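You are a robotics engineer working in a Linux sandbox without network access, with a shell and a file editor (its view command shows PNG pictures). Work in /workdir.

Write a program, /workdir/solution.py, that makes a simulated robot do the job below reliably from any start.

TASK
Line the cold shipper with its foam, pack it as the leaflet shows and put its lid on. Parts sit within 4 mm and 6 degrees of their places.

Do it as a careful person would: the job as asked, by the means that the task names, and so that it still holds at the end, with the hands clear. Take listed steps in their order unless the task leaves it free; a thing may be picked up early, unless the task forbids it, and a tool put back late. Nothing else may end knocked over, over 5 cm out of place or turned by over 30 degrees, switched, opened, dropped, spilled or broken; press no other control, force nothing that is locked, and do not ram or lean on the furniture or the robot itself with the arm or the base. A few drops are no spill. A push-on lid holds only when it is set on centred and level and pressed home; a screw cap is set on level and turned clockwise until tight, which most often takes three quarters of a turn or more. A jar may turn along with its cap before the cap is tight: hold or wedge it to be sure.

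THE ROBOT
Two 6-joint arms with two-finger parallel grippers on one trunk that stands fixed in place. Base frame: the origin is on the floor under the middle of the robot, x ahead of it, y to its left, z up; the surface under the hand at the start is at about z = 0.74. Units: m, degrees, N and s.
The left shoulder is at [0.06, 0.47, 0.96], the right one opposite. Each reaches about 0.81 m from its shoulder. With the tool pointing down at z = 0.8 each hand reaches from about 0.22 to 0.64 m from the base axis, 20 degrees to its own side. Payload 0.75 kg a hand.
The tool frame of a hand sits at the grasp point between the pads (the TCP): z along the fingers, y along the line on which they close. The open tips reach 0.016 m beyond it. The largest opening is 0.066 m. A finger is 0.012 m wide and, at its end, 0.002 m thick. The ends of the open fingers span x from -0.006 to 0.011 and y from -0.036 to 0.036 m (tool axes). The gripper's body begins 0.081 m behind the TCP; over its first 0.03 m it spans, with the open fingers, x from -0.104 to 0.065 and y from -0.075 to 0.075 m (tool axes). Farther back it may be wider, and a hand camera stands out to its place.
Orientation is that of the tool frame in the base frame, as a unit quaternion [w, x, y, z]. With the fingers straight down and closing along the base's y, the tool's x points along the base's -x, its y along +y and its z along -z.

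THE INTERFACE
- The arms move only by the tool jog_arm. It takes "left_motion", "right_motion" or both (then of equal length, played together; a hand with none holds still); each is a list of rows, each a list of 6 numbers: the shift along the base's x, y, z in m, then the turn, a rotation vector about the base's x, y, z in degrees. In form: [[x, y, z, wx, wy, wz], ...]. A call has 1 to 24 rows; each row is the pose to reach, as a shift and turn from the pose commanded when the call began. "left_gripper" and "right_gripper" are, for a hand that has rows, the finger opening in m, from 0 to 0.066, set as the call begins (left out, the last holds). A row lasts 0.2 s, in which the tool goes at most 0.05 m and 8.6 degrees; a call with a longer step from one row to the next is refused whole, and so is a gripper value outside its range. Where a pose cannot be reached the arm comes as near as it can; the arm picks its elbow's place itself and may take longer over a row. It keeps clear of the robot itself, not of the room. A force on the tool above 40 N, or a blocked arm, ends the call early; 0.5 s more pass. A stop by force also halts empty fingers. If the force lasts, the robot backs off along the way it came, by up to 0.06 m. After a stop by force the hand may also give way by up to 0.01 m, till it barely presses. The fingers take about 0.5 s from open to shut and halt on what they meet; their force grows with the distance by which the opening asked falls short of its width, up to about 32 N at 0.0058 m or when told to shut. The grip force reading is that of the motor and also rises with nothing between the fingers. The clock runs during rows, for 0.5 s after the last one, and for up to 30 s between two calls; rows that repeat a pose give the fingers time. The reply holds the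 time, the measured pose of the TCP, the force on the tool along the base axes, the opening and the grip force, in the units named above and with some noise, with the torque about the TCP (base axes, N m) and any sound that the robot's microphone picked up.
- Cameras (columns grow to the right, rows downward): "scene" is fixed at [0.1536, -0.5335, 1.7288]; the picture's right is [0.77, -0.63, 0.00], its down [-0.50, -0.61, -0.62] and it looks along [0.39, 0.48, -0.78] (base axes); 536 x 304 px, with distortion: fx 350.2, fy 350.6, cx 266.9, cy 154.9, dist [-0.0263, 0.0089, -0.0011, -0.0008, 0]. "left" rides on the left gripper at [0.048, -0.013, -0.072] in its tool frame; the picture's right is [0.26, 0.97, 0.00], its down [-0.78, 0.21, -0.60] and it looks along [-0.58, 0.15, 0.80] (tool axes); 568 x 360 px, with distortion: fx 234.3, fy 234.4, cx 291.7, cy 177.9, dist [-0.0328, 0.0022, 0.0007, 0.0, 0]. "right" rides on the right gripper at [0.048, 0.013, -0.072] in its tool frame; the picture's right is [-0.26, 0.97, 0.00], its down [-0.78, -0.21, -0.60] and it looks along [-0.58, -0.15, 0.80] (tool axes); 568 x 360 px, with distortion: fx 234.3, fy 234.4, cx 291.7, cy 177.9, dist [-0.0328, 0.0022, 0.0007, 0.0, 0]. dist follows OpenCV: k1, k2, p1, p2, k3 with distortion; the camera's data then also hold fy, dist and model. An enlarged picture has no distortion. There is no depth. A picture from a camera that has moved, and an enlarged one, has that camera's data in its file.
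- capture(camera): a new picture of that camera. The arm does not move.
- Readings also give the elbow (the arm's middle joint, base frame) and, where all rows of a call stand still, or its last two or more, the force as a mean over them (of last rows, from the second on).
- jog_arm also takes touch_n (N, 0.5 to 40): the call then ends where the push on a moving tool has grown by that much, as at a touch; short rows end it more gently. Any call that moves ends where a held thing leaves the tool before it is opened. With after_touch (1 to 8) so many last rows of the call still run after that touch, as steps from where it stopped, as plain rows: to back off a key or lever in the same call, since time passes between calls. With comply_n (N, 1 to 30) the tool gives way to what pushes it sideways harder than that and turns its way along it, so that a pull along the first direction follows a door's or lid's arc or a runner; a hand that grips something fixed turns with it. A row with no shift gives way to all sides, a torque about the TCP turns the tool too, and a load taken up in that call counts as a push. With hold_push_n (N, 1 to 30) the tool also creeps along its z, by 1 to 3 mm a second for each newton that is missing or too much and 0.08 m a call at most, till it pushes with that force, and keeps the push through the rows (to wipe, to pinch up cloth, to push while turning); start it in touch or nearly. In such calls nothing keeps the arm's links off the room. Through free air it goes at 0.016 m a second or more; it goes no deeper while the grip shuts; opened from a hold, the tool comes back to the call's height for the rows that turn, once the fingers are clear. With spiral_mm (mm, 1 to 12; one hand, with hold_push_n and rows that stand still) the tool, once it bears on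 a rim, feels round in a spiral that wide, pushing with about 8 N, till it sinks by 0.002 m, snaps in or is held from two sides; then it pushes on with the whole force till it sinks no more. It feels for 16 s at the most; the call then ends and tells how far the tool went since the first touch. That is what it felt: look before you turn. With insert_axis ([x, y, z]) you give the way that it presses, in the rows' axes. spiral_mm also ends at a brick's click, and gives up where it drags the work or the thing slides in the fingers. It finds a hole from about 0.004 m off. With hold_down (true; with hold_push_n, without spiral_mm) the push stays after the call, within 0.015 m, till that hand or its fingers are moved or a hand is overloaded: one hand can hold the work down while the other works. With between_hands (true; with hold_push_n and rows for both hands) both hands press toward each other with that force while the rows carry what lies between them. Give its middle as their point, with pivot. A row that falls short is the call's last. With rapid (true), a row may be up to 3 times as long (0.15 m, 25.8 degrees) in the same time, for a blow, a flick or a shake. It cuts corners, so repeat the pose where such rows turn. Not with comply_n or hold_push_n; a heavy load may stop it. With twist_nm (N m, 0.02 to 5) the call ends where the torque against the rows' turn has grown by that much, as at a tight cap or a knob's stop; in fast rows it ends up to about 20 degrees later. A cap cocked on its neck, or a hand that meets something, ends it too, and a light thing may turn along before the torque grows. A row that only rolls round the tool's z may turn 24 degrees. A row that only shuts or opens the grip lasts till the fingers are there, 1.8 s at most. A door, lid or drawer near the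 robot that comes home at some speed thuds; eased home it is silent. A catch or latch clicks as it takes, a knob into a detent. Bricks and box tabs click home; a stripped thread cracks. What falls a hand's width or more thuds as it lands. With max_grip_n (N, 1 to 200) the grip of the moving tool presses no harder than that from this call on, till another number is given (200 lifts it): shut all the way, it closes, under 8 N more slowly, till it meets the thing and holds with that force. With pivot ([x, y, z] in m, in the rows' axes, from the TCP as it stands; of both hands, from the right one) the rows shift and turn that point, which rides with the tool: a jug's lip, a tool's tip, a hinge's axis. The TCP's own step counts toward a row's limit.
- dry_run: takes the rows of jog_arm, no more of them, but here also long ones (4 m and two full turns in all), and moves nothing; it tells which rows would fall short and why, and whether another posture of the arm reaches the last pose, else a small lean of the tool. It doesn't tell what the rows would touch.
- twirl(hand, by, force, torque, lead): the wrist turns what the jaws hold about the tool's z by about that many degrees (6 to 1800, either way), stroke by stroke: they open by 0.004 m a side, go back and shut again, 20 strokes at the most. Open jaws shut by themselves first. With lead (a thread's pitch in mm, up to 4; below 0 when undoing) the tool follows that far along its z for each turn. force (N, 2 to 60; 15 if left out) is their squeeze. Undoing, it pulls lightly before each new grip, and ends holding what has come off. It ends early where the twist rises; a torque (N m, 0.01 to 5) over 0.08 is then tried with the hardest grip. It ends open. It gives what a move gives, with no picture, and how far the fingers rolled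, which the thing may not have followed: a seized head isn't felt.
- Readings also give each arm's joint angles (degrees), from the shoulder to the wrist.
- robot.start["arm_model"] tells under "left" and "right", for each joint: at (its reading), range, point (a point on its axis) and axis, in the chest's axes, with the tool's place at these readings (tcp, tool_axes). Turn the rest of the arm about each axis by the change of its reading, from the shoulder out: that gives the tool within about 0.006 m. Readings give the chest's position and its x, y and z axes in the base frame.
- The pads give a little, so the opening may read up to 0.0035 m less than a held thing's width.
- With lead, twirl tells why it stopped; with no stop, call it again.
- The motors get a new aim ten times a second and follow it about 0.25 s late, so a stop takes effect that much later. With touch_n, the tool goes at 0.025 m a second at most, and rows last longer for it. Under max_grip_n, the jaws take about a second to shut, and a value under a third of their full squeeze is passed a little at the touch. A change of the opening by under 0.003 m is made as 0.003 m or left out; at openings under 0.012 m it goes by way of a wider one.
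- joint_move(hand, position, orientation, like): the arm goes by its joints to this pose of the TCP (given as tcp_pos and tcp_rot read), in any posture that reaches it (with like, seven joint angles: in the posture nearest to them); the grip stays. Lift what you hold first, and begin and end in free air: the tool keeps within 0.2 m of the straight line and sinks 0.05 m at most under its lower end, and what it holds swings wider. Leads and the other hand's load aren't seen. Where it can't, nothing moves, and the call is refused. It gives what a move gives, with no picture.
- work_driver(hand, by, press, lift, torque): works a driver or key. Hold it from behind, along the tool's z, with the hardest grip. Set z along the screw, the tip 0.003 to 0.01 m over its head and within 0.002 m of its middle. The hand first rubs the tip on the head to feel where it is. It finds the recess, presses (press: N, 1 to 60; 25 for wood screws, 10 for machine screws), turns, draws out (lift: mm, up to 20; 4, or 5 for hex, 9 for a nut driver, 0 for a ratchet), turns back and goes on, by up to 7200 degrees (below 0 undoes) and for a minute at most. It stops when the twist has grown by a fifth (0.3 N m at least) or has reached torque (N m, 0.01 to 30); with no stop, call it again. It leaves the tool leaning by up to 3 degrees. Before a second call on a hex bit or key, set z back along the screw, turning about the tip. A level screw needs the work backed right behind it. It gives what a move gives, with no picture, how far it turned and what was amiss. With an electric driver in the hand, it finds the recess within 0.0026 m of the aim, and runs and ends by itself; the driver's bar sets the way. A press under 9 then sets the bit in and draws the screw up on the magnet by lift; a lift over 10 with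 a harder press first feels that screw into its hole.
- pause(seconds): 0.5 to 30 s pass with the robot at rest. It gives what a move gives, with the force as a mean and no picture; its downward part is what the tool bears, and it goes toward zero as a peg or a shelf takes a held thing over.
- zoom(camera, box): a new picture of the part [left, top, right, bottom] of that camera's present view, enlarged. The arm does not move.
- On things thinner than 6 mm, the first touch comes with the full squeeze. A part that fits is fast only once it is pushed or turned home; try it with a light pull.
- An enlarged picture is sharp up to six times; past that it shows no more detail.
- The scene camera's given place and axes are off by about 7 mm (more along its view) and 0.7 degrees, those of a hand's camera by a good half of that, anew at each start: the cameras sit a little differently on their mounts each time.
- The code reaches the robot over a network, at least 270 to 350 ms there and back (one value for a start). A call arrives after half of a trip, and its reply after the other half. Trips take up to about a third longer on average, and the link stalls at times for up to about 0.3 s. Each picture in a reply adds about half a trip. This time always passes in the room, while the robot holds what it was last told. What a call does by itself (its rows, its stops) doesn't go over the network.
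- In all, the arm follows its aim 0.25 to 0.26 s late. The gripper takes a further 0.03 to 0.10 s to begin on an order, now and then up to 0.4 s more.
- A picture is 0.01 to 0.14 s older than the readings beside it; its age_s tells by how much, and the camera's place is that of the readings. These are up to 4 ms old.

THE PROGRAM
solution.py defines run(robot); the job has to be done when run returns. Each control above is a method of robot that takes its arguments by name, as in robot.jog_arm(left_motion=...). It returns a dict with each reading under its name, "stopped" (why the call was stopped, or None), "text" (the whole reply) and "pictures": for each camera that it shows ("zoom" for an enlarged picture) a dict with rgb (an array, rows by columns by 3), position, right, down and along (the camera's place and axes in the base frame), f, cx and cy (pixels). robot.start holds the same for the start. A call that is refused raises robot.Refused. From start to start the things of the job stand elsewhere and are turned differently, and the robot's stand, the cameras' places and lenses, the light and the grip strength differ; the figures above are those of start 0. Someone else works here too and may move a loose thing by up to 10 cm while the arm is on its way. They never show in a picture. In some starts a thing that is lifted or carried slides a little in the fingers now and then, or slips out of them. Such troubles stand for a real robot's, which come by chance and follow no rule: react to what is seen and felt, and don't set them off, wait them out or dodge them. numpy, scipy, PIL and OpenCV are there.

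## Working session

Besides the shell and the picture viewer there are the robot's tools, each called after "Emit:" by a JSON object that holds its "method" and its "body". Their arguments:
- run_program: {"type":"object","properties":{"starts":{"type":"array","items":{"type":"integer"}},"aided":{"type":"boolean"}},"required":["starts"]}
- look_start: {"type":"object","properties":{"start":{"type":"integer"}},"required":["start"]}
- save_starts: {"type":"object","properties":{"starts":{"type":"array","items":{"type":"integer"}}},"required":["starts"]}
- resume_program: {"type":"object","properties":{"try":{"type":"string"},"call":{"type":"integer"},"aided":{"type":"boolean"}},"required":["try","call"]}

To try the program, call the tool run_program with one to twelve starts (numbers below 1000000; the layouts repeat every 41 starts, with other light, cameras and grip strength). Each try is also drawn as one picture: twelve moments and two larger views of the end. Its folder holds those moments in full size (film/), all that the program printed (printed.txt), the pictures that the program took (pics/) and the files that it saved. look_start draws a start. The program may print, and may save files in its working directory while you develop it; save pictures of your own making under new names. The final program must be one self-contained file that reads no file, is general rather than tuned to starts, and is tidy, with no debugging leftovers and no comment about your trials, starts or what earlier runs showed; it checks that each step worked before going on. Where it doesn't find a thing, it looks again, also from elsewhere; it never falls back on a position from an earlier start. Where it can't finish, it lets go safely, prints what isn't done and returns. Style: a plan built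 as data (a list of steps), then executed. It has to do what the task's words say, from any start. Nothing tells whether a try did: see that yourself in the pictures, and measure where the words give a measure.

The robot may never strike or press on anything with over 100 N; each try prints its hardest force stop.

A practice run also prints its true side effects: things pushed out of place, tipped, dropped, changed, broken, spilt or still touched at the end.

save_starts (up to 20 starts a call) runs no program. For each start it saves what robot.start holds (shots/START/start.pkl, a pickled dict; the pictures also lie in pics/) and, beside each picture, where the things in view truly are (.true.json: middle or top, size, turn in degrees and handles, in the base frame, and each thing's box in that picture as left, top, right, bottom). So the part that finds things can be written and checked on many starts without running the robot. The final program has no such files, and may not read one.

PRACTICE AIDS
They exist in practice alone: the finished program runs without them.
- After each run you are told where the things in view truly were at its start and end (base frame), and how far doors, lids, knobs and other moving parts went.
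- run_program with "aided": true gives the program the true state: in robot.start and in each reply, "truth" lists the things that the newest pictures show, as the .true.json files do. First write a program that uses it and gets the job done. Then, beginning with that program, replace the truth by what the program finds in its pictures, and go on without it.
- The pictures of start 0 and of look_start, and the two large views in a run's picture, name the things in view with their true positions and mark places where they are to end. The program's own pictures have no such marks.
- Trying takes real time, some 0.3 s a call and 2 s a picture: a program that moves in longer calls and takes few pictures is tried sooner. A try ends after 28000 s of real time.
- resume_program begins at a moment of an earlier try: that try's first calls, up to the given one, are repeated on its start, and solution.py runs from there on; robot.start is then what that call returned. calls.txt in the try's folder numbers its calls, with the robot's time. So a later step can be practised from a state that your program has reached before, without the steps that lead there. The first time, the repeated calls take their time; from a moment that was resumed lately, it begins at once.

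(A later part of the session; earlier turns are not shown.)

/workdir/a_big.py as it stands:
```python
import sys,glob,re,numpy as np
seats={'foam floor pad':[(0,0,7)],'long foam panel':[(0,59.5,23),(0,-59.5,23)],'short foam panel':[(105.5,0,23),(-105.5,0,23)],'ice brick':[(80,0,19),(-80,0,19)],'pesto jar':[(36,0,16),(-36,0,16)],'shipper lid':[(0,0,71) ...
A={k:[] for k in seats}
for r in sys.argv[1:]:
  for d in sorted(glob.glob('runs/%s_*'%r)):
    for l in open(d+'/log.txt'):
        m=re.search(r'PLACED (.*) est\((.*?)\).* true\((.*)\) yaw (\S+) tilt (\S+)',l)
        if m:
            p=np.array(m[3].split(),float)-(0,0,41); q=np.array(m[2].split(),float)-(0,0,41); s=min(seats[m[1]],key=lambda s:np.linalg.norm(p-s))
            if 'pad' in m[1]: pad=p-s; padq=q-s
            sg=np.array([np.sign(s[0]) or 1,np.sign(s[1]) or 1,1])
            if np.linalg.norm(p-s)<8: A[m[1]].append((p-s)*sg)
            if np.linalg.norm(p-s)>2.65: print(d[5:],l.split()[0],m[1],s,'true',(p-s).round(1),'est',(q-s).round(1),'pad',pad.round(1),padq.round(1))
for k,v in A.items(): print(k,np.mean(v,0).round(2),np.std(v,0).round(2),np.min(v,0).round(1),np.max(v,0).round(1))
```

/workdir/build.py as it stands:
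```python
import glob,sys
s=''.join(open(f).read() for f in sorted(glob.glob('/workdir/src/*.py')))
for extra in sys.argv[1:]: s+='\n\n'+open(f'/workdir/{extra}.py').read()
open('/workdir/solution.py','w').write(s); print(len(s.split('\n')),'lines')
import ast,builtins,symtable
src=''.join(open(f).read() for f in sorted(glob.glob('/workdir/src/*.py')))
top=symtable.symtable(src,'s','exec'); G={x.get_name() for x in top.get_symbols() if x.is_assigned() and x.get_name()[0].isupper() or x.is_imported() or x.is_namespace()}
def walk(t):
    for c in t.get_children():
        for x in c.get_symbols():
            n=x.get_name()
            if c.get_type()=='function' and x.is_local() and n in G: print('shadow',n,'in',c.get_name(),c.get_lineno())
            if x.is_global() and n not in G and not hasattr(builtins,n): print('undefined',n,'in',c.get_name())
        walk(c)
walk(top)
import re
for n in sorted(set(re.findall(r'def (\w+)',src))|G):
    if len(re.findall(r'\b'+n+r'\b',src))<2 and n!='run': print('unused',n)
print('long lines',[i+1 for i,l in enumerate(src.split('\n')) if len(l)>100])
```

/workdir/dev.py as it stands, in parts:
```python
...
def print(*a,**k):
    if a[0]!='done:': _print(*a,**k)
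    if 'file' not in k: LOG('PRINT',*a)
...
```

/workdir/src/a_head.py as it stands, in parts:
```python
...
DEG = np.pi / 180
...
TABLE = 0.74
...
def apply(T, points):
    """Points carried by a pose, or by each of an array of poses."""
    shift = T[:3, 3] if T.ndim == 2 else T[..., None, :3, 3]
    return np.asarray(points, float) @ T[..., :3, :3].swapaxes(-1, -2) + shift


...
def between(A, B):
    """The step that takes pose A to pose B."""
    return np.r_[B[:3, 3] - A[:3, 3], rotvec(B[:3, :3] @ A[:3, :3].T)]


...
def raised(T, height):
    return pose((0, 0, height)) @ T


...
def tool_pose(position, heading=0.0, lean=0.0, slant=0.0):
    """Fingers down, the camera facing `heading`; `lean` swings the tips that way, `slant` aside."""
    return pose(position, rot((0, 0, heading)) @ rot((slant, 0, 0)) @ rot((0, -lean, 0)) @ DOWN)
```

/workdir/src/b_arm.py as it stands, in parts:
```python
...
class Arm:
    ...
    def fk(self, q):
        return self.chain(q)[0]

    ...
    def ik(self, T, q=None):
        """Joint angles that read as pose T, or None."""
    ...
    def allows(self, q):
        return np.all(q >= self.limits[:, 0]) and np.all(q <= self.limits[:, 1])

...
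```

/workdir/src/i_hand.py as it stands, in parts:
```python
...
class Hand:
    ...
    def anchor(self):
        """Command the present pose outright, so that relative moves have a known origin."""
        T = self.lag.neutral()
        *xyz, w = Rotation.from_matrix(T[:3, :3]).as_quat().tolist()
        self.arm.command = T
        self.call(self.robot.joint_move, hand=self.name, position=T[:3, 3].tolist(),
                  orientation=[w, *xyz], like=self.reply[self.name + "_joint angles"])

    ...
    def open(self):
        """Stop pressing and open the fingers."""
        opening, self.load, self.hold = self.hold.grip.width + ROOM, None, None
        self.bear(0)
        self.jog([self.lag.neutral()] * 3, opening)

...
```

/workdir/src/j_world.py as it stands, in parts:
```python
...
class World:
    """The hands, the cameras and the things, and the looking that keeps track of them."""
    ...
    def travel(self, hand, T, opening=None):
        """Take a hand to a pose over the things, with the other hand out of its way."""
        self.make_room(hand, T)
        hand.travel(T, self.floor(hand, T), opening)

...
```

Emit:
{"method": "run_program", "body": {"starts": [48,53,54,55,57,50,60,63,66,67,70,43], "aided": true}}

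```text
start 48: the program ran to its end; ended at 760 s after 488 calls; force stops 0; side effects: none; picture: runs/027_start48/film.png
truly, at the start (base frame, m): cold shipper middle [0.51, -0.012, 0.781], turned -98.0 degrees; foam floor pad middle [0.368, 0.26, 0.784], turned -90.0 degrees; long foam panel middle [0.59, 0.28, 0.788], turned -90.0 degrees; short foam panel middle [0.48, 0.344, 0.788], turned -90.0 degrees; ice brick middle [0.344, -0.202, 0.784], turned -84.0 degrees; frozen pesto jar middle [0.376, -0.377, 0.781], turned -167.0 degrees; long foam panel middle [0.535, 0.28, 0.788], turned -90.0 degrees; short foam panel middle [0.48, 0.216, 0.788], turned -90.0 degrees; ice brick middle [0.392, -0.264, 0.784], turned -81.0 degrees; frozen pesto jar middle [0.358, -0.124, 0.781], turned 100.0 degrees; shipper lid middle [0.565, -0.347, 0.768], turned -91.0 degrees
truly, at the end (base frame, m): cold shipper middle [0.345, 0.022, 0.781], turned 6.0 degrees; foam floor pad middle [0.346, 0.023, 0.788], turned -174.0 degrees; long foam panel middle [0.34, 0.082, 0.804], turned 6.0 degrees; short foam panel middle [0.451, 0.033, 0.804], turned -84.0 degrees; frozen pesto jar middle [0.382, 0.027, 0.797], turned -150.0 degrees; long foam panel middle [0.352, -0.037, 0.804], turned 6.0 degrees; ice brick middle [0.425, 0.031, 0.8], turned -174.0 degrees; frozen pesto jar middle [0.31, 0.02, 0.797], turned 101.0 degrees; shipper lid middle [0.346, 0.022, 0.852], turned -175.0 degrees; frozen sausage stromboli middle [0.475, -0.558, 0.756], turned -87.0 degrees
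truly, parts that move: brown pizza box lid flap turns from 90 (shut) to 0 (open) degrees: 0 at the start, 0 to 0 on the way, 0 at the end; brown pizza box left lid wing turns from 90 (shut) to 0 (open) degrees: 0 at the start, 0 to 0 on the way, 0 at the end; brown pizza box left back ear turns from 90 (shut) to 0 (open) degrees: 0 at the start, 0 to 0 on the way, 0 at the end; brown pizza box lid turns from 90 (shut) to 0 (open) degrees: -0 at the start, -0 to -0 on the way, -0 at the end; brown pizza box right lid wing turns from 90 (shut) to 0 (open) degrees: 0 at the start, 0 to 0 on the way, 0 at the end
trouble: the foam floor pad has been moved
calls 488 pics 250 clock 760 real 771 cpu 96

start 53: the program ran to its end; ended at 732 s after 475 calls; force stops 0; side effects: none; picture: runs/027_start53/film.png
truly, at the start (base frame, m): cold shipper middle [0.567, 0.098, 0.781], turned 30.0 degrees; foam floor pad middle [0.403, 0.392, 0.784], turned -82.0 degrees; long foam panel middle [0.64, 0.38, 0.788], turned -90.0 degrees; short foam panel middle [0.53, 0.444, 0.788], turned -90.0 degrees; ice brick middle [0.455, -0.094, 0.784], turned -65.0 degrees; frozen pesto jar middle [0.406, -0.244, 0.781], turned 9.0 degrees; long foam panel middle [0.585, 0.38, 0.788], turned -90.0 degrees; short foam panel middle [0.53, 0.316, 0.788], turned -90.0 degrees; ice brick middle [0.375, -0.166, 0.784], turned -88.0 degrees; frozen pesto jar middle [0.421, -0.361, 0.781], turned 110.0 degrees; shipper lid middle [0.603, -0.24, 0.768], turned -97.0 degrees; frozen sausage stromboli middle [0.525, -0.458, 0.756], turned -87.0 degrees
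truly, at the end (base frame, m): cold shipper middle [0.386, -0.039, 0.781], turned 1.0 degrees; foam floor pad middle [0.387, -0.038, 0.788], turned -179.0 degrees; long foam panel middle [0.388, -0.098, 0.804], turned 1.0 degrees; short foam panel middle [0.281, -0.039, 0.804], turned -90.0 degrees; ice brick middle [0.467, -0.038, 0.8], turned 0.0 degrees; frozen pesto jar middle [0.422, -0.038, 0.797], turned 16.0 degrees; long foam panel middle [0.385, 0.022, 0.804], turned 1.0 degrees; short foam panel middle [0.493, -0.038, 0.804], turned -89.0 degrees; ice brick middle [0.308, -0.038, 0.8], turned -180.0 degrees; frozen pesto jar middle [0.35, -0.039, 0.797], turned 100.0 degrees; shipper lid middle [0.385, -0.038, 0.852], turned -180.0 degrees; frozen sausage stromboli middle [0.525, -0.458, 0.756], turned -87.0 degrees; brown pizza box lid flap middle [0.48, -0.542, 0.741], turned to 0.0 degrees (shut 90.0, open 0.0); brown pizza box left lid wing middle [0.364, -0.66, 0.741], turned to 0.0 degrees (shut 90.0, open 0.0)
truly, parts that move: brown pizza box lid flap turns from 90 (shut) to 0 (open) degrees: 0 at the start, 0 to 0 on the way, 0 at the end; brown pizza box left lid wing turns from 90 (shut) to 0 (open) degrees: 0 at the start, 0 to 0 on the way, 0 at the end; brown pizza box lid turns from 90 (shut) to 0 (open) degrees: -0 at the start, -0 to -0 on the way, -0 at the end; brown pizza box left back ear turns from 90 (shut) to 0 (open) degrees: 0 at the start, 0 to 0 on the way, 0 at the end; brown pizza box left side turns from 90 (shut) to 0 (open) degrees: 0 at the start, 0 to 0 on the way, 0 at the end; brown pizza box back wall turns from 90 (shut) to 0 (open) degrees: -0 at the start, -0 to -0 on the way, -0 at the end; brown pizza box right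 lid wing turns from 90 (shut) to 0 (open) degrees: 0 at the start, 0 to 0 on the way, 0 at the end
calls 475 pics 244 clock 732 real 788 cpu 102

start 54: the program ran to its end; ended at 758 s after 480 calls; force stops 0; side effects: none; picture: runs/027_start54/film.png
truly, at the start (base frame, m): cold shipper middle [0.517, 0.013, 0.781], turned 57.0 degrees; foam floor pad middle [0.349, 0.305, 0.784], turned -95.0 degrees; long foam panel middle [0.59, 0.28, 0.788], turned -90.0 degrees; short foam panel middle [0.48, 0.344, 0.788], turned -90.0 degrees; ice brick middle [0.464, -0.193, 0.784], turned -116.0 degrees; frozen pesto jar middle [0.312, -0.323, 0.781], turned 81.0 degrees; long foam panel middle [0.535, 0.28, 0.788], turned -90.0 degrees; short foam panel middle [0.48, 0.216, 0.788], turned -90.0 degrees; ice brick middle [0.338, -0.179, 0.784], turned -103.0 degrees; frozen pesto jar middle [0.333, -0.469, 0.781], turned -56.0 degrees; shipper lid middle [0.613, -0.384, 0.768], turned -155.0 degrees; cold shipper leaflet middle [0.783, 0.102, 0.873], turned -98.0 degrees
truly, at the end (base frame, m): cold shipper middle [0.322, 0.029, 0.781], turned 86.0 degrees; long foam panel middle [0.38, 0.024, 0.804], turned -94.0 degrees; short foam panel middle [0.328, 0.134, 0.804], turned -4.0 degrees; shipper lid middle [0.32, 0.027, 0.852], turned -95.0 degrees; frozen sausage stromboli middle [0.475, -0.558, 0.756], turned -87.0 degrees
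truly, parts that move: brown pizza box lid flap turns from 90 (shut) to 0 (open) degrees: 0 at the start, 0 to 0 on the way, 0 at the end; brown pizza box left lid wing turns from 90 (shut) to 0 (open) degrees: 0 at the start, 0 to 0 on the way, 0 at the end; brown pizza box left back ear turns from 90 (shut) to 0 (open) degrees: 0 at the start, 0 to 0 on the way, 0 at the end; brown pizza box lid turns from 90 (shut) to 0 (open) degrees: -0 at the start, -0 to -0 on the way, -0 at the end; brown pizza box right lid wing turns from 90 (shut) to 0 (open) degrees: 0 at the start, 0 to 0 on the way, 0 at the end
calls 480 pics 248 clock 757 real 818 cpu 102

start 55: the program ran to its end; ended at 741 s after 463 calls; force stops 0; side effects: none; picture: runs/027_start55/film.png
truly, at the start (base frame, m): cold shipper middle [0.457, 0.083, 0.781], turned -106.0 degrees; foam floor pad middle [0.406, 0.408, 0.784], turned 79.0 degrees; long foam panel middle [0.64, 0.38, 0.788], turned -90.0 degrees; short foam panel middle [0.53, 0.444, 0.788], turned -90.0 degrees; ice brick middle [0.416, -0.098, 0.784], turned -72.0 degrees; frozen pesto jar middle [0.371, -0.238, 0.781], turned -114.0 degrees; long foam panel middle [0.585, 0.38, 0.788], turned -90.0 degrees; short foam panel middle [0.53, 0.316, 0.788], turned -90.0 degrees; ice brick middle [0.436, -0.168, 0.784], turned -86.0 degrees; frozen pesto jar middle [0.376, -0.348, 0.781], turned 141.0 degrees; shipper lid middle [0.58, -0.239, 0.768], turned -94.0 degrees
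truly, at the end (base frame, m): cold shipper middle [0.363, 0.008, 0.781], turned -91.0 degrees; long foam panel middle [0.423, 0.008, 0.804], turned -91.0 degrees; long foam panel middle [0.303, 0.009, 0.804], turned -91.0 degrees; short foam panel middle [0.365, 0.114, 0.804], turned -1.0 degrees; shipper lid middle [0.362, 0.007, 0.852], turned -91.0 degrees; frozen sausage stromboli middle [0.525, -0.458, 0.756], turned -87.0 degrees; brown pizza box lid flap middle [0.48, -0.542, 0.741], turned to 0.0 degrees (shut 90.0, open 0.0)
truly, parts that move: brown pizza box lid flap turns from 90 (shut) to 0 (open) degrees: 0 at the start, 0 to 0 on the way, 0 at the end; brown pizza box left lid wing turns from 90 (shut) to 0 (open) degrees: 0 at the start, 0 to 0 on the way, 0 at the end; brown pizza box left back ear turns from 90 (shut) to 0 (open) degrees: 0 at the start, 0 to 0 on the way, 0 at the end; brown pizza box lid turns from 90 (shut) to 0 (open) degrees: -0 at the start, -0 to -0 on the way, -0 at the end; brown pizza box left side turns from 90 (shut) to 0 (open) degrees: 0 at the start, 0 to 0 on the way, 0 at the end; brown pizza box back wall turns from 90 (shut) to 0 (open) degrees: -0 at the start, -0 to -0 on the way, -0 at the end; brown pizza box right lid wing turns from 90 (shut) to 0 (open) degrees: 0 at the start, 0 to 0 on the way, 0 at the end
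trouble: the cold shipper has been moved
calls 463 pics 236 clock 741 real 810 cpu 109

start 57: the program ran to its end; ended at 737 s after 451 calls; force stops 0; side effects: none; picture: runs/027_start57/film.png
truly, at the start (base frame, m): cold shipper middle [0.458, 0.01, 0.781], turned 25.0 degrees; foam floor pad middle [0.342, 0.26, 0.784], turned -91.0 degrees; long foam panel middle [0.59, 0.28, 0.788], turned -90.0 degrees; short foam panel middle [0.48, 0.344, 0.788], turned -90.0 degrees; ice brick middle [0.448, -0.156, 0.784], turned -122.0 degrees; frozen pesto jar middle [0.339, -0.369, 0.781], turned -60.0 degrees; long foam panel middle [0.535, 0.28, 0.788], turned -90.0 degrees; short foam panel middle [0.48, 0.216, 0.788], turned -90.0 degrees; ice brick middle [0.307, -0.191, 0.784], turned -75.0 degrees; frozen pesto jar middle [0.391, -0.477, 0.781], turned 63.0 degrees; shipper lid middle [0.692, -0.282, 0.768], turned 169.0 degrees
truly, at the end (base frame, m): cold shipper middle [0.356, -0.001, 0.781], turned -5.0 degrees; foam floor pad middle [0.357, -0.002, 0.788], turned 175.0 degrees; long foam panel middle [0.352, -0.061, 0.804], turned -5.0 degrees; short foam panel middle [0.252, 0.007, 0.804], turned -95.0 degrees; ice brick middle [0.277, 0.006, 0.8], turned -5.0 degrees; frozen pesto jar middle [0.393, -0.004, 0.797], turned -32.0 degrees; long foam panel middle [0.362, 0.058, 0.804], turned -5.0 degrees; short foam panel middle [0.462, -0.011, 0.804], turned -95.0 degrees; ice brick middle [0.437, -0.008, 0.8], turned 175.0 degrees; frozen pesto jar middle [0.321, 0.002, 0.797], turned 63.0 degrees; shipper lid middle [0.357, 0.0, 0.852], turned 175.0 degrees; frozen sausage stromboli middle [0.475, -0.558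, 0.756], turned -87.0 degrees; brown pizza box lid flap middle [0.43, -0.642, 0.741], turned to 0.0 degrees (shut 90.0, open 0.0)
truly, parts that move: brown pizza box lid flap turns from 90 (shut) to 0 (open) degrees: 0 at the start, 0 to 0 on the way, 0 at the end; brown pizza box left lid wing turns from 90 (shut) to 0 (open) degrees: 0 at the start, 0 to 0 on the way, 0 at the end; brown pizza box left back ear turns from 90 (shut) to 0 (open) degrees: 0 at the start, 0 to 0 on the way, 0 at the end; brown pizza box lid turns from 90 (shut) to 0 (open) degrees: -0 at the start, -0 to -0 on the way, -0 at the end; brown pizza box right lid wing turns from 90 (shut) to 0 (open) degrees: 0 at the start, 0 to 0 on the way, 0 at the end
trouble: the foam floor pad has been moved
calls 451 pics 232 clock 737 real 773 cpu 96

start 50: the program ran to its end; ended at 713 s after 471 calls; force stops 0; side effects: none; picture: runs/027_start50/film.png
truly, at the start (base frame, m): cold shipper middle [0.433, 0.05, 0.781], turned 3.0 degrees; foam floor pad middle [0.352, 0.295, 0.784], turned -87.0 degrees; long foam panel middle [0.59, 0.28, 0.788], turned -90.0 degrees; short foam panel middle [0.48, 0.344, 0.788], turned -90.0 degrees; ice brick middle [0.354, -0.142, 0.784], turned -62.0 degrees; frozen pesto jar middle [0.502, -0.107, 0.781], turned -92.0 degrees; long foam panel middle [0.535, 0.28, 0.788], turned -90.0 degrees; short foam panel middle [0.48, 0.216, 0.788], turned -90.0 degrees; ice brick middle [0.477, -0.189, 0.784], turned -117.0 degrees; frozen pesto jar middle [0.291, -0.342, 0.781], turned 85.0 degrees; shipper lid middle [0.508, -0.364, 0.768], turned 172.0 degrees
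truly, at the end (base frame, m): cold shipper middle [0.369, 0.014, 0.781], turned 5.0 degrees; foam floor pad middle [0.37, 0.014, 0.788], turned -175.0 degrees; long foam panel middle [0.375, -0.045, 0.804], turned 5.0 degrees; short foam panel middle [0.265, 0.004, 0.804], turned -85.0 degrees; ice brick middle [0.45, 0.022, 0.8], turned -175.0 degrees; frozen pesto jar middle [0.405, 0.017, 0.797], turned -125.0 degrees; long foam panel middle [0.365, 0.073, 0.804], turned 5.0 degrees; short foam panel middle [0.475, 0.022, 0.804], turned -85.0 degrees; ice brick middle [0.29, 0.006, 0.8], turned -175.0 degrees; frozen pesto jar middle [0.333, 0.011, 0.797], turned 63.0 degrees; shipper lid middle [0.369, 0.013, 0.852], turned -175.0 degrees; frozen sausage stromboli middle [0.475, -0.558, 0.756], turned -87.0 degrees
truly, parts that move: brown pizza box lid flap turns from 90 (shut) to 0 (open) degrees: 0 at the start, 0 to 0 on the way, 0 at the end; brown pizza box left lid wing turns from 90 (shut) to 0 (open) degrees: 0 at the start, 0 to 0 on the way, 0 at the end; brown pizza box lid turns from 90 (shut) to 0 (open) degrees: -0 at the start, -0 to -0 on the way, -0 at the end; brown pizza box left back ear turns from 90 (shut) to 0 (open) degrees: 0 at the start, 0 to 0 on the way, 0 at the end; brown pizza box right lid wing turns from 90 (shut) to 0 (open) degrees: 0 at the start, 0 to 0 on the way, 0 at the end
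trouble: the cold shipper has been moved
calls 471 pics 239 clock 713 real 754 cpu 87

start 60: the program ran to its end; ended at 877 s after 530 calls; force stops 0; side effects: none; picture: runs/027_start60/film.png
truly, at the start (base frame, m): cold shipper middle [0.545, 0.117, 0.781], turned -114.0 degrees; foam floor pad middle [0.406, 0.432, 0.784], turned 86.0 degrees; long foam panel middle [0.64, 0.43, 0.788], turned -90.0 degrees; short foam panel middle [0.53, 0.494, 0.788], turned -90.0 degrees; ice brick middle [0.403, -0.069, 0.784], turned -91.0 degrees; frozen pesto jar middle [0.38, 0.049, 0.781], turned -96.0 degrees; long foam panel middle [0.585, 0.43, 0.788], turned -90.0 degrees; short foam panel middle [0.53, 0.366, 0.788], turned -90.0 degrees; ice brick middle [0.534, -0.066, 0.784], turned -89.0 degrees; frozen pesto jar middle [0.305, -0.043, 0.781], turned -27.0 degrees; shipper lid middle [0.667, -0.225, 0.768], turned -100.0 degrees
truly, at the end (base frame, m): cold shipper middle [0.429, 0.177, 0.781], turned -25.0 degrees; shipper lid middle [0.429, 0.176, 0.852], turned -24.0 degrees; frozen sausage stromboli middle [0.525, -0.408, 0.756], turned -87.0 degrees
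truly, parts that move: brown pizza box lid flap turns from 90 (shut) to 0 (open) degrees: 0 at the start, 0 to 0 on the way, 0 at the end; brown pizza box left lid wing turns from 90 (shut) to 0 (open) degrees: 0 at the start, 0 to 0 on the way, 0 at the end; brown pizza box lid turns from 90 (shut) to 0 (open) degrees: -0 at the start, -0 to -0 on the way, -0 at the end; brown pizza box left back ear turns from 90 (shut) to 0 (open) degrees: 0 at the start, 0 to 0 on the way, 0 at the end; brown pizza box left side turns from 90 (shut) to 0 (open) degrees: 0 at the start, 0 to 0 on the way, 0 at the end; brown pizza box back wall turns from 90 (shut) to 0 (open) degrees: -0 at the start, -0 to -0 on the way, -0 at the end; brown pizza box right lid wing turns from 90 (shut) to 0 (open) degrees: 0 at the start, 0 to 0 on the way, 0 at the end
calls 530 pics 250 clock 877 real 875 cpu 108

start 63: the program ran to its end; ended at 798 s after 476 calls; force stops 0; side effects: none; picture: runs/027_start63/film.png
truly, at the start (base frame, m): cold shipper middle [0.445, 0.029, 0.781], turned 180.0 degrees; foam floor pad middle [0.339, 0.234, 0.784], turned -92.0 degrees; long foam panel middle [0.59, 0.33, 0.788], turned -90.0 degrees; short foam panel middle [0.48, 0.394, 0.788], turned -90.0 degrees; ice brick middle [0.362, -0.163, 0.784], turned -98.0 degrees; frozen pesto jar middle [0.373, -0.32, 0.781], turned -88.0 degrees; long foam panel middle [0.535, 0.33, 0.788], turned -90.0 degrees; short foam panel middle [0.48, 0.266, 0.788], turned -90.0 degrees; ice brick middle [0.351, -0.217, 0.784], turned -86.0 degrees; frozen pesto jar middle [0.334, -0.464, 0.781], turned 87.0 degrees; shipper lid middle [0.538, -0.247, 0.768], turned -114.0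 degrees
truly, at the end (base frame, m): cold shipper middle [0.357, -0.014, 0.781], turned 179.0 degrees; foam floor pad middle [0.358, -0.013, 0.788], turned 179.0 degrees; long foam panel middle [0.356, -0.074, 0.804], turned -1.0 degrees; short foam panel middle [0.252, -0.013, 0.804], turned -91.0 degrees; ice brick middle [0.438, -0.015, 0.8], turned 179.0 degrees; frozen pesto jar middle [0.394, -0.014, 0.797], turned -70.0 degrees; long foam panel middle [0.358, 0.046, 0.804], turned -1.0 degrees; short foam panel middle [0.463, -0.015, 0.804], turned -91.0 degrees; ice brick middle [0.279, -0.013, 0.8], turned -1.0 degrees; frozen pesto jar middle [0.255, -0.489, 0.766], turned 106.0 degrees; shipper lid middle [0.538, -0.247, 0.768], turned -114.0 degrees; frozen sausage stromboli middle [0.475, -0.508, 0.756], turned -87.0 degrees; brown pizza box lid flap middle [0.43, -0.592, 0.741], turned to 0.0 degrees (shut 90.0, open 0.0)
truly, parts that move: brown pizza box lid flap turns from 90 (shut) to 0 (open) degrees: 0 at the start, 0 to 0 on the way, 0 at the end; brown pizza box left lid wing turns from 90 (shut) to 0 (open) degrees: 0 at the start, 0 to 0 on the way, 0 at the end; brown pizza box lid turns from 90 (shut) to 0 (open) degrees: -0 at the start, -0 to -0 on the way, -0 at the end; brown pizza box left back ear turns from 90 (shut) to 0 (open) degrees: 0 at the start, 0 to 0 on the way, 0 at the end; brown pizza box back wall turns from 90 (shut) to 0 (open) degrees: -0 at the start, -0 to -0 on the way, -0 at the end; brown pizza box right lid wing turns from 90 (shut) to 0 (open) degrees: 0 at the start, 0 to 0 on the way, 0 at the end
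trouble: stopped in row 5 (right hand): the held thing left the tool; the commanded pose is now the measured one
trouble: stopped in row 6 (right hand): the held thing left the tool; the commanded pose is now the measured one
trouble: the right hand fell short
trouble: the right hand fell short
trouble: the right hand fell short
trouble: the right hand fell short
trouble: the right hand fell short
trouble: no hand can bring the pesto jar to its seat
trouble: no hand can bring the pesto jar to its seat
NOT done: put the second jar in its pocket
NOT done: put the lid on
calls 476 pics 232 clock 798 real 811 cpu 132

start 66: the program ran to its end; ended at 895 s after 535 calls; force stops 0; side effects: none; picture: runs/027_start66/film.png
truly, at the start (base frame, m): cold shipper middle [0.458, 0.102, 0.781], turned 87.0 degrees; foam floor pad middle [0.405, 0.416, 0.784], turned -92.0 degrees; long foam panel middle [0.64, 0.38, 0.788], turned -90.0 degrees; short foam panel middle [0.53, 0.444, 0.788], turned -90.0 degrees; ice brick middle [0.354, -0.063, 0.784], turned -99.0 degrees; frozen pesto jar middle [0.464, -0.254, 0.781], turned -96.0 degrees; long foam panel middle [0.585, 0.38, 0.788], turned -90.0 degrees; short foam panel middle [0.53, 0.316, 0.788], turned -90.0 degrees; ice brick middle [0.437, -0.157, 0.784], turned -102.0 degrees; frozen pesto jar middle [0.338, -0.366, 0.781], turned 176.0 degrees; shipper lid middle [0.71, -0.261, 0.768], turned -176.0 degrees
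truly, at the end (base frame, m): cold shipper middle [0.398, 0.118, 0.781], turned 72.0 degrees; foam floor pad middle [0.399, 0.117, 0.788], turned -108.0 degrees; ice brick middle [0.374, 0.041, 0.8], turned -109.0 degrees; long foam panel middle [0.455, 0.099, 0.804], turned -108.0 degrees; short foam panel middle [0.365, 0.018, 0.804], turned -18.0 degrees; shipper lid middle [0.399, 0.117, 0.852], turned -108.0 degrees
truly, parts that move: brown pizza box lid flap turns from 90 (shut) to 0 (open) degrees: 0 at the start, 0 to 0 on the way, 0 at the end; brown pizza box left lid wing turns from 90 (shut) to 0 (open) degrees: 0 at the start, 0 to 0 on the way, 0 at the end; brown pizza box lid turns from 90 (shut) to 0 (open) degrees: -0 at the start, -0 to -0 on the way, -0 at the end; brown pizza box left back ear turns from 90 (shut) to 0 (open) degrees: 0 at the start, 0 to 0 on the way, 0 at the end; brown pizza box left side turns from 90 (shut) to 0 (open) degrees: 0 at the start, 0 to 0 on the way, 0 at the end; brown pizza box back wall turns from 90 (shut) to 0 (open) degrees: -0 at the start, -0 to -0 on the way, -0 at the end; brown pizza box right lid wing turns from 90 (shut) to 0 (open) degrees: 0 at the start, 0 to 0 on the way, 0 at the end
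calls 535 pics 264 clock 895 real 876 cpu 125

start 67: the program ran to its end; ended at 942 s after 587 calls; force stops 0; side effects: none; picture: runs/027_start67/film.png
truly, at the start (base frame, m): cold shipper middle [0.47, 0.086, 0.781], turned -9.0 degrees; foam floor pad middle [0.412, 0.391, 0.784], turned -86.0 degrees; long foam panel middle [0.64, 0.38, 0.788], turned -90.0 degrees; short foam panel middle [0.53, 0.444, 0.788], turned -90.0 degrees; ice brick middle [0.42, -0.088, 0.784], turned -86.0 degrees; frozen pesto jar middle [0.443, -0.264, 0.781], turned -84.0 degrees; long foam panel middle [0.585, 0.38, 0.788], turned -90.0 degrees; short foam panel middle [0.53, 0.316, 0.788], turned -90.0 degrees; ice brick middle [0.447, -0.156, 0.784], turned -108.0 degrees; frozen pesto jar middle [0.398, -0.351, 0.781], turned 138.0 degrees; shipper lid middle [0.604, -0.165, 0.768], turned -99.0 degrees
truly, at the end (base frame, m): cold shipper middle [0.379, 0.094, 0.781], turned -100.0 degrees; foam floor pad middle [0.38, 0.094, 0.788], turned -100.0 degrees; long foam panel middle [0.322, 0.105, 0.804], turned -101.0 degrees; short foam panel middle [0.4, 0.198, 0.804], turned -11.0 degrees; ice brick middle [0.365, 0.016, 0.8], turned -100.0 degrees; frozen pesto jar middle [0.374, 0.058, 0.797], turned -98.0 degrees; long foam panel middle [0.438, 0.083, 0.804], turned -101.0 degrees; short foam panel middle [0.36, -0.009, 0.804], turned -11.0 degrees; ice brick middle [0.394, 0.173, 0.8], turned 79.0 degrees; frozen pesto jar middle [0.386, 0.129, 0.797], turned 141.0 degrees; shipper lid middle [0.38, 0.092, 0.852], turned -101.0 degrees; frozen sausage stromboli middle [0.525, -0.458, 0.756], turned -87.0 degrees
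truly, parts that move: brown pizza box lid flap turns from 90 (shut) to 0 (open) degrees: 0 at the start, 0 to 0 on the way, 0 at the end; brown pizza box left lid wing turns from 90 (shut) to 0 (open) degrees: 0 at the start, 0 to 0 on the way, 0 at the end; brown pizza box lid turns from 90 (shut) to 0 (open) degrees: -0 at the start, -0 to -0 on the way, -0 at the end; brown pizza box back wall turns from 90 (shut) to 0 (open) degrees: -0 at the start, -0 to -0 on the way, -0 at the end; brown pizza box right lid wing turns from 90 (shut) to 0 (open) degrees: 0 at the start, 0 to 0 on the way, 0 at the end; brown pizza box left back ear turns from 90 (shut) to 0 (open) degrees: 0 at the start, 0 to 0 on the way, 0 at the end
calls 587 pics 301 clock 942 real 949 cpu 118

start 70: the program ran to its end; ended at 869 s after 529 calls; force stops 0; side effects: none; picture: runs/027_start70/film.png
truly, at the start (base frame, m): cold shipper middle [0.416, 0.162, 0.781], turned 110.0 degrees; foam floor pad middle [0.388, 0.438, 0.784], turned -85.0 degrees; long foam panel middle [0.64, 0.43, 0.788], turned -90.0 degrees; short foam panel middle [0.53, 0.494, 0.788], turned -90.0 degrees; ice brick middle [0.423, -0.017, 0.784], turned -72.0 degrees; frozen pesto jar middle [0.438, -0.249, 0.781], turned 49.0 degrees; long foam panel middle [0.585, 0.43, 0.788], turned -90.0 degrees; short foam panel middle [0.53, 0.366, 0.788], turned -90.0 degrees; ice brick middle [0.379, -0.126, 0.784], turned -98.0 degrees; frozen pesto jar middle [0.353, -0.212, 0.781], turned -99.0 degrees; shipper lid middle [0.591, -0.208, 0.768], turned -94.0 degrees; frozen sausage stromboli middle [0.525, -0.408, 0.756], turned -87.0 degrees
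truly, at the end (base frame, m): cold shipper middle [0.381, -0.057, 0.781], turned 98.0 degrees; foam floor pad middle [0.381, -0.056, 0.788], turned -82.0 degrees; long foam panel middle [0.321, -0.064, 0.804], turned -82.0 degrees; short foam panel middle [0.367, 0.049, 0.804], turned -172.0 degrees; ice brick middle [0.393, -0.133, 0.8], turned -82.0 degrees; frozen pesto jar middle [0.386, -0.09, 0.797], turned 11.0 degrees; long foam panel middle [0.44, -0.047, 0.804], turned -82.0 degrees; short foam panel middle [0.396, -0.16, 0.804], turned 8.0 degrees; ice brick middle [0.37, 0.024, 0.8], turned -82.0 degrees; frozen pesto jar middle [0.376, -0.02, 0.797], turned 2.0 degrees; shipper lid middle [0.38, -0.055, 0.852], turned -82.0 degrees; frozen sausage stromboli middle [0.525, -0.408, 0.756], turned -87.0 degrees; brown pizza box lid flap middle [0.48, -0.492, 0.741], turned to 0.0 degrees (shut 90.0, open 0.0); brown pizza box left lid wing middle [0.364, -0.61, 0.741], turned to 0.0 degrees (shut 90.0, open 0.0); brown pizza box lid middle [0.48, -0.613, 0.741], turned to -0.0 degrees (shut 90.0, open 0.0); brown pizza box right lid wing middle [0.596, -0.61, 0.741], turned to 0.0 degrees (shut 90.0, open 0.0)
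truly, parts that move: brown pizza box lid flap turns from 90 (shut) to 0 (open) degrees: 0 at the start, 0 to 0 on the way, 0 at the end; brown pizza box left lid wing turns from 90 (shut) to 0 (open) degrees: 0 at the start, 0 to 0 on the way, 0 at the end; brown pizza box lid turns from 90 (shut) to 0 (open) degrees: -0 at the start, -0 to -0 on the way, -0 at the end; brown pizza box left back ear turns from 90 (shut) to 0 (open) degrees: 0 at the start, 0 to 0 on the way, 0 at the end; brown pizza box left side turns from 90 (shut) to 0 (open) degrees: 0 at the start, 0 to 0 on the way, 0 at the end; brown pizza box back wall turns from 90 (shut) to 0 (open) degrees: -0 at the start, -0 to -0 on the way, -0 at the end; brown pizza box right lid wing turns from 90 (shut) to 0 (open) degrees: 0 at the start, 0 to 0 on the way, 0 at the end
trouble: the pesto jar has been moved
calls 529 pics 272 clock 869 real 869 cpu 120

start 43: the program ran to its end; ended at 889 s after 551 calls; force stops 0; side effects: none; picture: runs/027_start43/film.png
truly, at the start (base frame, m): cold shipper middle [0.485, 0.077, 0.781], turned -43.0 degrees; foam floor pad middle [0.343, 0.394, 0.784], turned -103.0 degrees; long foam panel middle [0.59, 0.38, 0.788], turned -90.0 degrees; short foam panel middle [0.48, 0.444, 0.788], turned -90.0 degrees; ice brick middle [0.385, -0.101, 0.784], turned -85.0 degrees; frozen pesto jar middle [0.404, -0.242, 0.781], turned -71.0 degrees; long foam panel middle [0.535, 0.38, 0.788], turned -90.0 degrees; short foam panel middle [0.48, 0.316, 0.788], turned -90.0 degrees; ice brick middle [0.332, -0.154, 0.784], turned -92.0 degrees; frozen pesto jar middle [0.35, -0.357, 0.781], turned 98.0 degrees; shipper lid middle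 [0.548, -0.221, 0.768], turned -100.0 degrees
truly, at the end (base frame, m): cold shipper middle [0.316, 0.07, 0.781], turned -89.0 degrees; foam floor pad middle [0.316, 0.071, 0.788], turned -89.0 degrees; long foam panel middle [0.256, 0.07, 0.804], turned -89.0 degrees; short foam panel middle [0.313, 0.176, 0.804], turned 0.0 degrees; ice brick middle [0.317, -0.01, 0.8], turned -90.0 degrees; frozen pesto jar middle [0.317, 0.035, 0.797], turned 18.0 degrees; long foam panel middle [0.375, 0.07, 0.804], turned -90.0 degrees; short foam panel middle [0.316, -0.035, 0.804], turned 0.0 degrees; ice brick middle [0.316, 0.151, 0.8], turned -90.0 degrees; frozen pesto jar middle [0.317, 0.107, 0.797], turned -151.0 degrees; shipper lid middle [0.314, 0.069, 0.852], turned -90.0 degrees; frozen sausage stromboli middle [0.475, -0.458, 0.756], turned -87.0 degrees; brown pizza box lid flap middle [0.43, -0.542, 0.741], turned to 0.0 degrees (shut 90.0, open 0.0)
truly, parts that move: brown pizza box lid flap turns from 90 (shut) to 0 (open) degrees: 0 at the start, 0 to 0 on the way, 0 at the end; brown pizza box left lid wing turns from 90 (shut) to 0 (open) degrees: 0 at the start, 0 to 0 on the way, 0 at the end; brown pizza box lid turns from 90 (shut) to 0 (open) degrees: -0 at the start, -0 to -0 on the way, -0 at the end; brown pizza box back wall turns from 90 (shut) to 0 (open) degrees: -0 at the start, -0 to -0 on the way, -0 at the end; brown pizza box right lid wing turns from 90 (shut) to 0 (open) degrees: 0 at the start, 0 to 0 on the way, 0 at the end; brown pizza box right back ear turns from 90 (shut) to 0 (open) degrees: 0 at the start, 0 to 0 on the way, 0 at the end; brown pizza box left back ear turns from 90 (shut) to 0 (open) degrees: 0 at the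 start, 0 to 0 on the way, 0 at the end; brown pizza box left side turns from 90 (shut) to 0 (open) degrees: 0 at the start, 0 to 0 on the way, 0 at the end
trouble: the foam floor pad has been moved
trouble: the pesto jar has been moved
trouble: the pesto jar has been moved
trouble: stopped in row 5 (right hand): the held thing left the tool; the commanded pose is now the measured one
calls 551 pics 274 clock 889 real 903 cpu 123
```

```bash
cd /workdir && python3 a_big.py 027; grep -n "GRASP\|PRINT\|TEXT\|search pe" runs/027_start63/log.txt | tail -42 | cut -c1-230; grep "GRASP\|PRINT" runs/027_start43/log.txt | tail -12 | cut -c1-140
```

```text
027_start54 [479 shipper lid (0, 0, 71) true [-2.1  1.9  0. ] est [-0.3 -0.3 -0.3] pad [-1.  -0.1  0. ] [ 0.  -0.8 -0.1]
027_start66 [421 pesto jar (36, 0, 16) true [1.  2.6 0. ] est [ 0.6  1.6 -1. ] pad [-0.3  1.   0. ] [-0.6  0.8  0. ]
027_start67 [274 short foam panel (-105.5, 0, 23) true [-1.6  2.4  0. ] est [-0.7  0.8 -0.5] pad [1.  0.2 0. ] [ 0.1  0.5 -0.1]
foam floor pad [ 0.32 -0.25  0.  ] [0.77 0.58 0.  ] [-1.  -1.1  0. ] [1.1 1.  0. ]
long foam panel [-0.08 -0.16  0.  ] [0.81 0.68 0.  ] [-1.7 -1.4  0. ] [1.2 1.2 0. ]
short foam panel [-0.01 -0.22  0.  ] [0.94 1.09 0.  ] [-1.5 -2.2  0. ] [1.6 2.4 0. ]
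ice brick [0.16 0.39 0.  ] [0.98 0.89 0.  ] [-2.  -1.4  0. ] [1.4 2.  0. ]
pesto jar [-0.06  0.35  0.  ] [0.92 1.   0.  ] [-1.5 -1.4  0. ] [1.3 2.6 0. ]
shipper lid [-0.31  0.45  0.  ] [1.22 1.14 0.  ] [-2.1 -2.   0. ] [1.8 1.9 0. ]
105:[77 128] GRASP long foam panel left (0.535 0.326 0.832) head -90 lean 10 w18
154:[119 191] GRASP long foam panel left (0.591 0.332 0.834) head -90 lean 40 w18
205:[165 265] GRASP short foam panel left (0.481 0.267 0.834) head -90 lean 30 w18
255:[208 328] GRASP short foam panel left (0.481 0.391 0.831) head -90 lean 0 w18
302:[250 389] GRASP ice brick right (0.362 -0.165 0.835) head 97 lean 20 w17
348:[291 451] GRASP ice brick right (0.353 -0.216 0.833) head 79 lean 0 w17
363:[305 478] TEXT jog_arm ['stopped in row 5 (right hand): the held thing left the tool; the commanded pose is now the measured one']
364:[306 479] PRINT trouble: stopped in row 5 (right hand): the held thing left the tool; the commanded pose is now the measured one
397:[325 524] GRASP ice brick right (0.348 -0.216 0.833) head 77 lean 0 w17
443:[366 585] GRASP pesto jar right (0.374 -0.322 0.816) head -20 lean 0 w54
496:[414 653] GRASP pesto jar right (0.333 -0.465 0.816) head -14 lean 0 w54
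509:[428 677] TEXT jog_arm ['stopped in row 6 (right hand): the held thing left the tool; the commanded pose is now the measured one']
510:[429 678] PRINT trouble: stopped in row 6 (right hand): the held thing left the tool; the commanded pose is now the measured one
519:[438 694] search pesto jar 218 (0.291 -0.481) -75
530:[442 708] GRASP pesto jar right (0.222 -0.502 0.773) head -165 lean 34 w54
540:[453 731] TEXT jog_arm ["right hand out of reach, approached as far as the arm can: row 2 (row 2: the arm would meet the robot's body; short by 0.005 m and 0.0 degrees)"]
541:[454 732] PRINT trouble: the right hand fell short
543:[455 734] GRASP pesto jar right (0.223 -0.503 0.772) head -165 lean 40 w54
544:[456 740] TEXT jog_arm ["right hand out of reach, approached as far as the arm can: row 3 (row 3: the arm would meet the robot's body; short by 0.004 m and 3.0 degrees)"]
545:[457 741] PRINT trouble: the right hand fell short
546:[457 741] GRASP pesto jar right (0.224 -0.503 0.773) head -165 lean 34 w54
555:[466 756] TEXT jog_arm ["right hand out of reach, approached as far as the arm can: row 2 (row 2: the arm would meet the robot's body; short by 0.005 m and 0.0 degrees)"]
556:[467 757] PRINT trouble: the right hand fell short
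558:[468 758] GRASP pesto jar right (0.222 -0.504 0.771) head -164 lean 48 w54
559:[469 765] TEXT jog_arm ["right hand out of reach, approached as far as the arm can: row 3 (row 3: the arm would meet the robot's body; short by 0.002 m and 3.0 degrees)"]
560:[470 766] PRINT trouble: the right hand fell short
561:[470 766] GRASP pesto jar right (0.223 -0.504 0.772) head -164 lean 40 w54
562:[471 773] TEXT jog_arm ["right hand out of reach, approached as far as the arm can: row 1 (row 1: the arm would meet the robot's body; short by 0.004 m and 2.0 degrees)"]
563:[472 774] PRINT trouble: the right hand fell short
564:[472 774] PRINT trouble: no hand can bring the pesto jar to its seat
565:[472 774] PRINT trouble: no hand can bring the pesto jar to its seat
568:[476 798] PRINT done: lay the floor pad in
569:[476 798] PRINT done: stand the first long panel in
570:[476 798] PRINT done: stand the second long panel in
571:[476 798] PRINT done: stand the first short panel in
572:[476 798] PRINT done: stand the second short panel in
573:[476 798] PRINT done: put the first ice brick in its slot
574:[476 798] PRINT done: put the second ice brick in its slot
575:[476 798] PRINT done: put the first jar in its pocket
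576:[476 798] PRINT NOT done: put the second jar in its pocket
577:[476 798] PRINT NOT done: put the lid on
578:[476 798] PRINT calls 476 pics 232 clock 798 real 811 cpu 132
[503 820] GRASP shipper lid right (0.546 -0.226 0.794) head 80 lean 20 w16
[551 889] PRINT done: lay the floor pad in
[551 889] PRINT done: stand the first long panel in
[551 889] PRINT done: stand the second long panel in
[551 889] PRINT done: stand the first short panel in
[551 889] PRINT done: stand the second short panel in
[551 889] PRINT done: put the first ice brick in its slot
[551 889] PRINT done: put the second ice brick in its slot
[551 889] PRINT done: put the first jar in its pocket
[551 889] PRINT done: put the second jar in its pocket
[551 889] PRINT done: put the lid on
[551 889] PRINT calls 551 pics 274 clock 889 real 903 cpu 123
```

View /workdir/runs/027_start63/film.png

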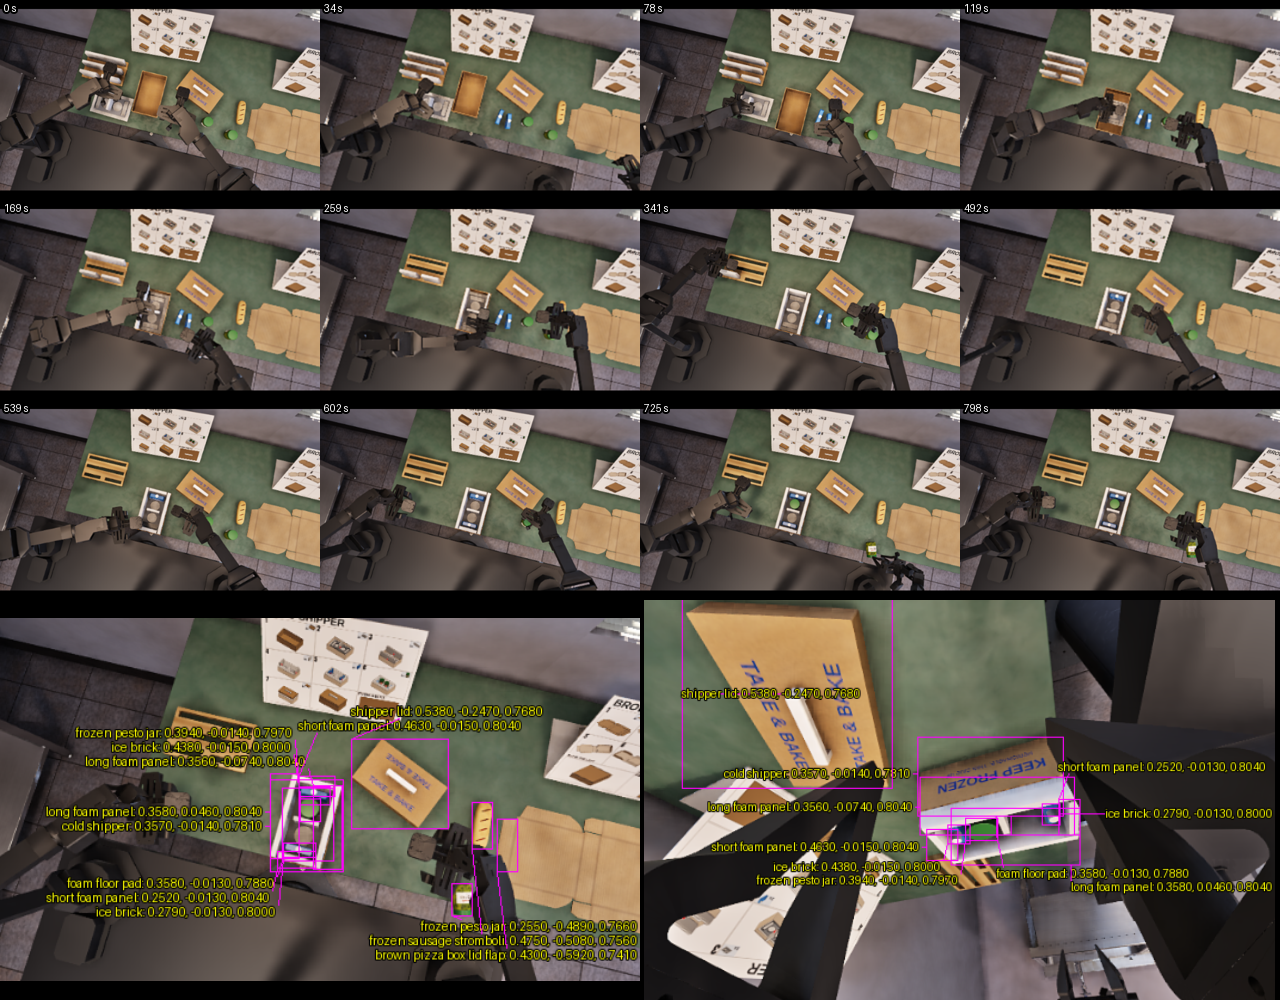

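```bash
cd /workdir && cat tip.py; cat > probe.py <<'E'
import pickle,re
def run(robot):
    w=World(robot); h=w.hands[1]
    for x in w.hands: x.anchor()
    w.hands[0].travel(tool_pose((0.24,0.7,1.02),50*DEG),TABLE+0.2)
    print(np.array(robot.start['arm_model']['right']['range']).tolist())
    rng=np.random.default_rng(0); out=[]
    while len(out)<420:
        x,y=rng.uniform(0.14,0.36),rng.uniform(-0.62,0.0)
        T=tool_pose((x,y,0.76),rng.uniform(-np.pi,np.pi),rng.uniform(-60,75)*DEG)
        P=[raised(T,z) for z in np.linspace(0.2,0,21)]
        qs=[h.arm.ik(p) for p in P[::5]]
        if any(q is None or not h.arm.allows(q) for q in qs): continue
        if min(apply(T,h.OUTLINE)[:,0].min(),apply(T,(0,0,-0.2))[0]-0.05)>0.22: continue
        a,b=h.arm.q,qs[0]
        P=[h.arm.fk(a+(b-a)*t) for t in (0.25,0.5,0.75)]+P
        rows=np.array([between(h.arm.command,p)/np.repeat([1,DEG],3) for p in P])
        try: r=robot.dry_run(right_motion=rows.tolist())
        except robot.Refused as e: print(e); out.append(None); continue
        out.append((P,r['text']))
    pickle.dump(out,open('probe.pkl','wb'))
    for o in out[:4]: print(o[1][:400])
E
python3 build.py probe
```

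```text
# ---- dev: tip a part over, then stand it up again
def _run(robot):
    job=Job(robot); w=job.world; job.take_stock()
    s=next(s for s in range(30) if pickle.load(open(f'/workdir/shots/{s}/start.pkl','rb'))['left_tcp_pos']==robot.start['left_tcp_pos'])
    kind,tilt={22:(JAR,80),10:(JAR,80),24:(BRICK,-40),27:(BRICK,40),12:(BRICK,40),3:(BRICK,-40),16:(BRICK,40)}[s]
    step=next(p for p in PLAN if p.kind is kind)
    thing=max((t for t in w.things if t.kind is kind),key=lambda t:t.middle()[0])
    holds,c=job.chooser.taking(thing); c=c+(kind is JAR)*20*np.array([abs(h.key[-1]-50*DEG)>.01 for h in holds]); hold=holds[c.argmin()]; hand=hold.hand; job.lift(thing,hold)
    T=thing.world(); axis=T[:3,0] if kind is not JAR else hand.tool.world()[:3,1]
    hand.glide(raised(hand.tool.world(),0.0))
    try: hand.glide(moved(hand.tool.world(),np.r_[0,0,0,unit(axis)*tilt*DEG]),0.02)
    except Trouble as e: print(e)
    if kind is JAR: hand.glide(raised(hand.tool.world(),TABLE+0.008-thing.points()[:,2].min()),free=False)
    hand.load=None; hand.jog([hand.arm.command]*4,OPEN)

    hand.glide(raised(hand.tool.world(),.1)); hand.jog([hand.arm.command]*3,0); hand.load=thing
    for k in range(4):
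        try:
            job.recover(); job.take_stock(); print('up',round(thing.world()[2,2],2),terr(thing))
            if thing.world()[2,2]>0.9 and not w.holder(thing): break
            job.relay(step,thing)
        except Trouble as e: print('trouble',e)
2015 lines
long lines []
```

Emit:
{"method": "run_program", "body": {"starts": [22], "aided": true}}

```text
start 22: the program ran to its end; ended at 158 s after 424 calls; force stops 0; side effects: none; picture: runs/028_start22/film.png
truly, at the start (base frame, m): cold shipper middle [0.445, 0.029, 0.781], turned 180.0 degrees; foam floor pad middle [0.339, 0.234, 0.784], turned -92.0 degrees; long foam panel middle [0.59, 0.33, 0.788], turned -90.0 degrees; short foam panel middle [0.48, 0.394, 0.788], turned -90.0 degrees; ice brick middle [0.363, -0.163, 0.784], turned -98.0 degrees; frozen pesto jar middle [0.373, -0.32, 0.781], turned -88.0 degrees; long foam panel middle [0.535, 0.33, 0.788], turned -90.0 degrees; short foam panel middle [0.48, 0.266, 0.788], turned -90.0 degrees; ice brick middle [0.351, -0.217, 0.784], turned -86.0 degrees; frozen pesto jar middle [0.334, -0.464, 0.781], turned 87.0 degrees; shipper lid middle [0.538, -0.247, 0.768], turned -114.0 degrees
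truly, at the end (base frame, m): cold shipper middle [0.445, 0.029, 0.781], turned 180.0 degrees; foam floor pad middle [0.339, 0.234, 0.784], turned -92.0 degrees; long foam panel middle [0.59, 0.33, 0.788], turned -90.0 degrees; short foam panel middle [0.48, 0.394, 0.788], turned -90.0 degrees; ice brick middle [0.363, -0.163, 0.784], turned -98.0 degrees; frozen pesto jar middle [0.373, -0.32, 0.781], turned -88.0 degrees; long foam panel middle [0.535, 0.33, 0.788], turned -90.0 degrees; short foam panel middle [0.48, 0.266, 0.788], turned -90.0 degrees; ice brick middle [0.351, -0.217, 0.784], turned -86.0 degrees; frozen pesto jar middle [0.334, -0.464, 0.781], turned 87.0 degrees; shipper lid middle [0.538, -0.247, 0.768], turned -114.0 degrees
[[-175.0, 175.0], [-104.0, 70.0], [0.0, 0.0], [2.0, 178.0], [-175.0, 175.0], [-105.0, 126.0], [-175.0, 175.0]]
every row is in reach
every row is in reach
right hand would fall short: row 15, 16, 17, 18, 19, 20, 21, 22, 23, 24 (row 15: the arm would meet the robot's body; short by 0.004 m and 0.0 degrees; no clear posture reaches the last pose from here)
right hand would fall short: row 24 (row 24: the arm would meet the robot's body; short by 0.005 m and 0.0 degrees; no clear posture reaches the last pose from here; it does with the tool turned by [-5.0, 14.0, -2.0] degrees about the base axes)
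```

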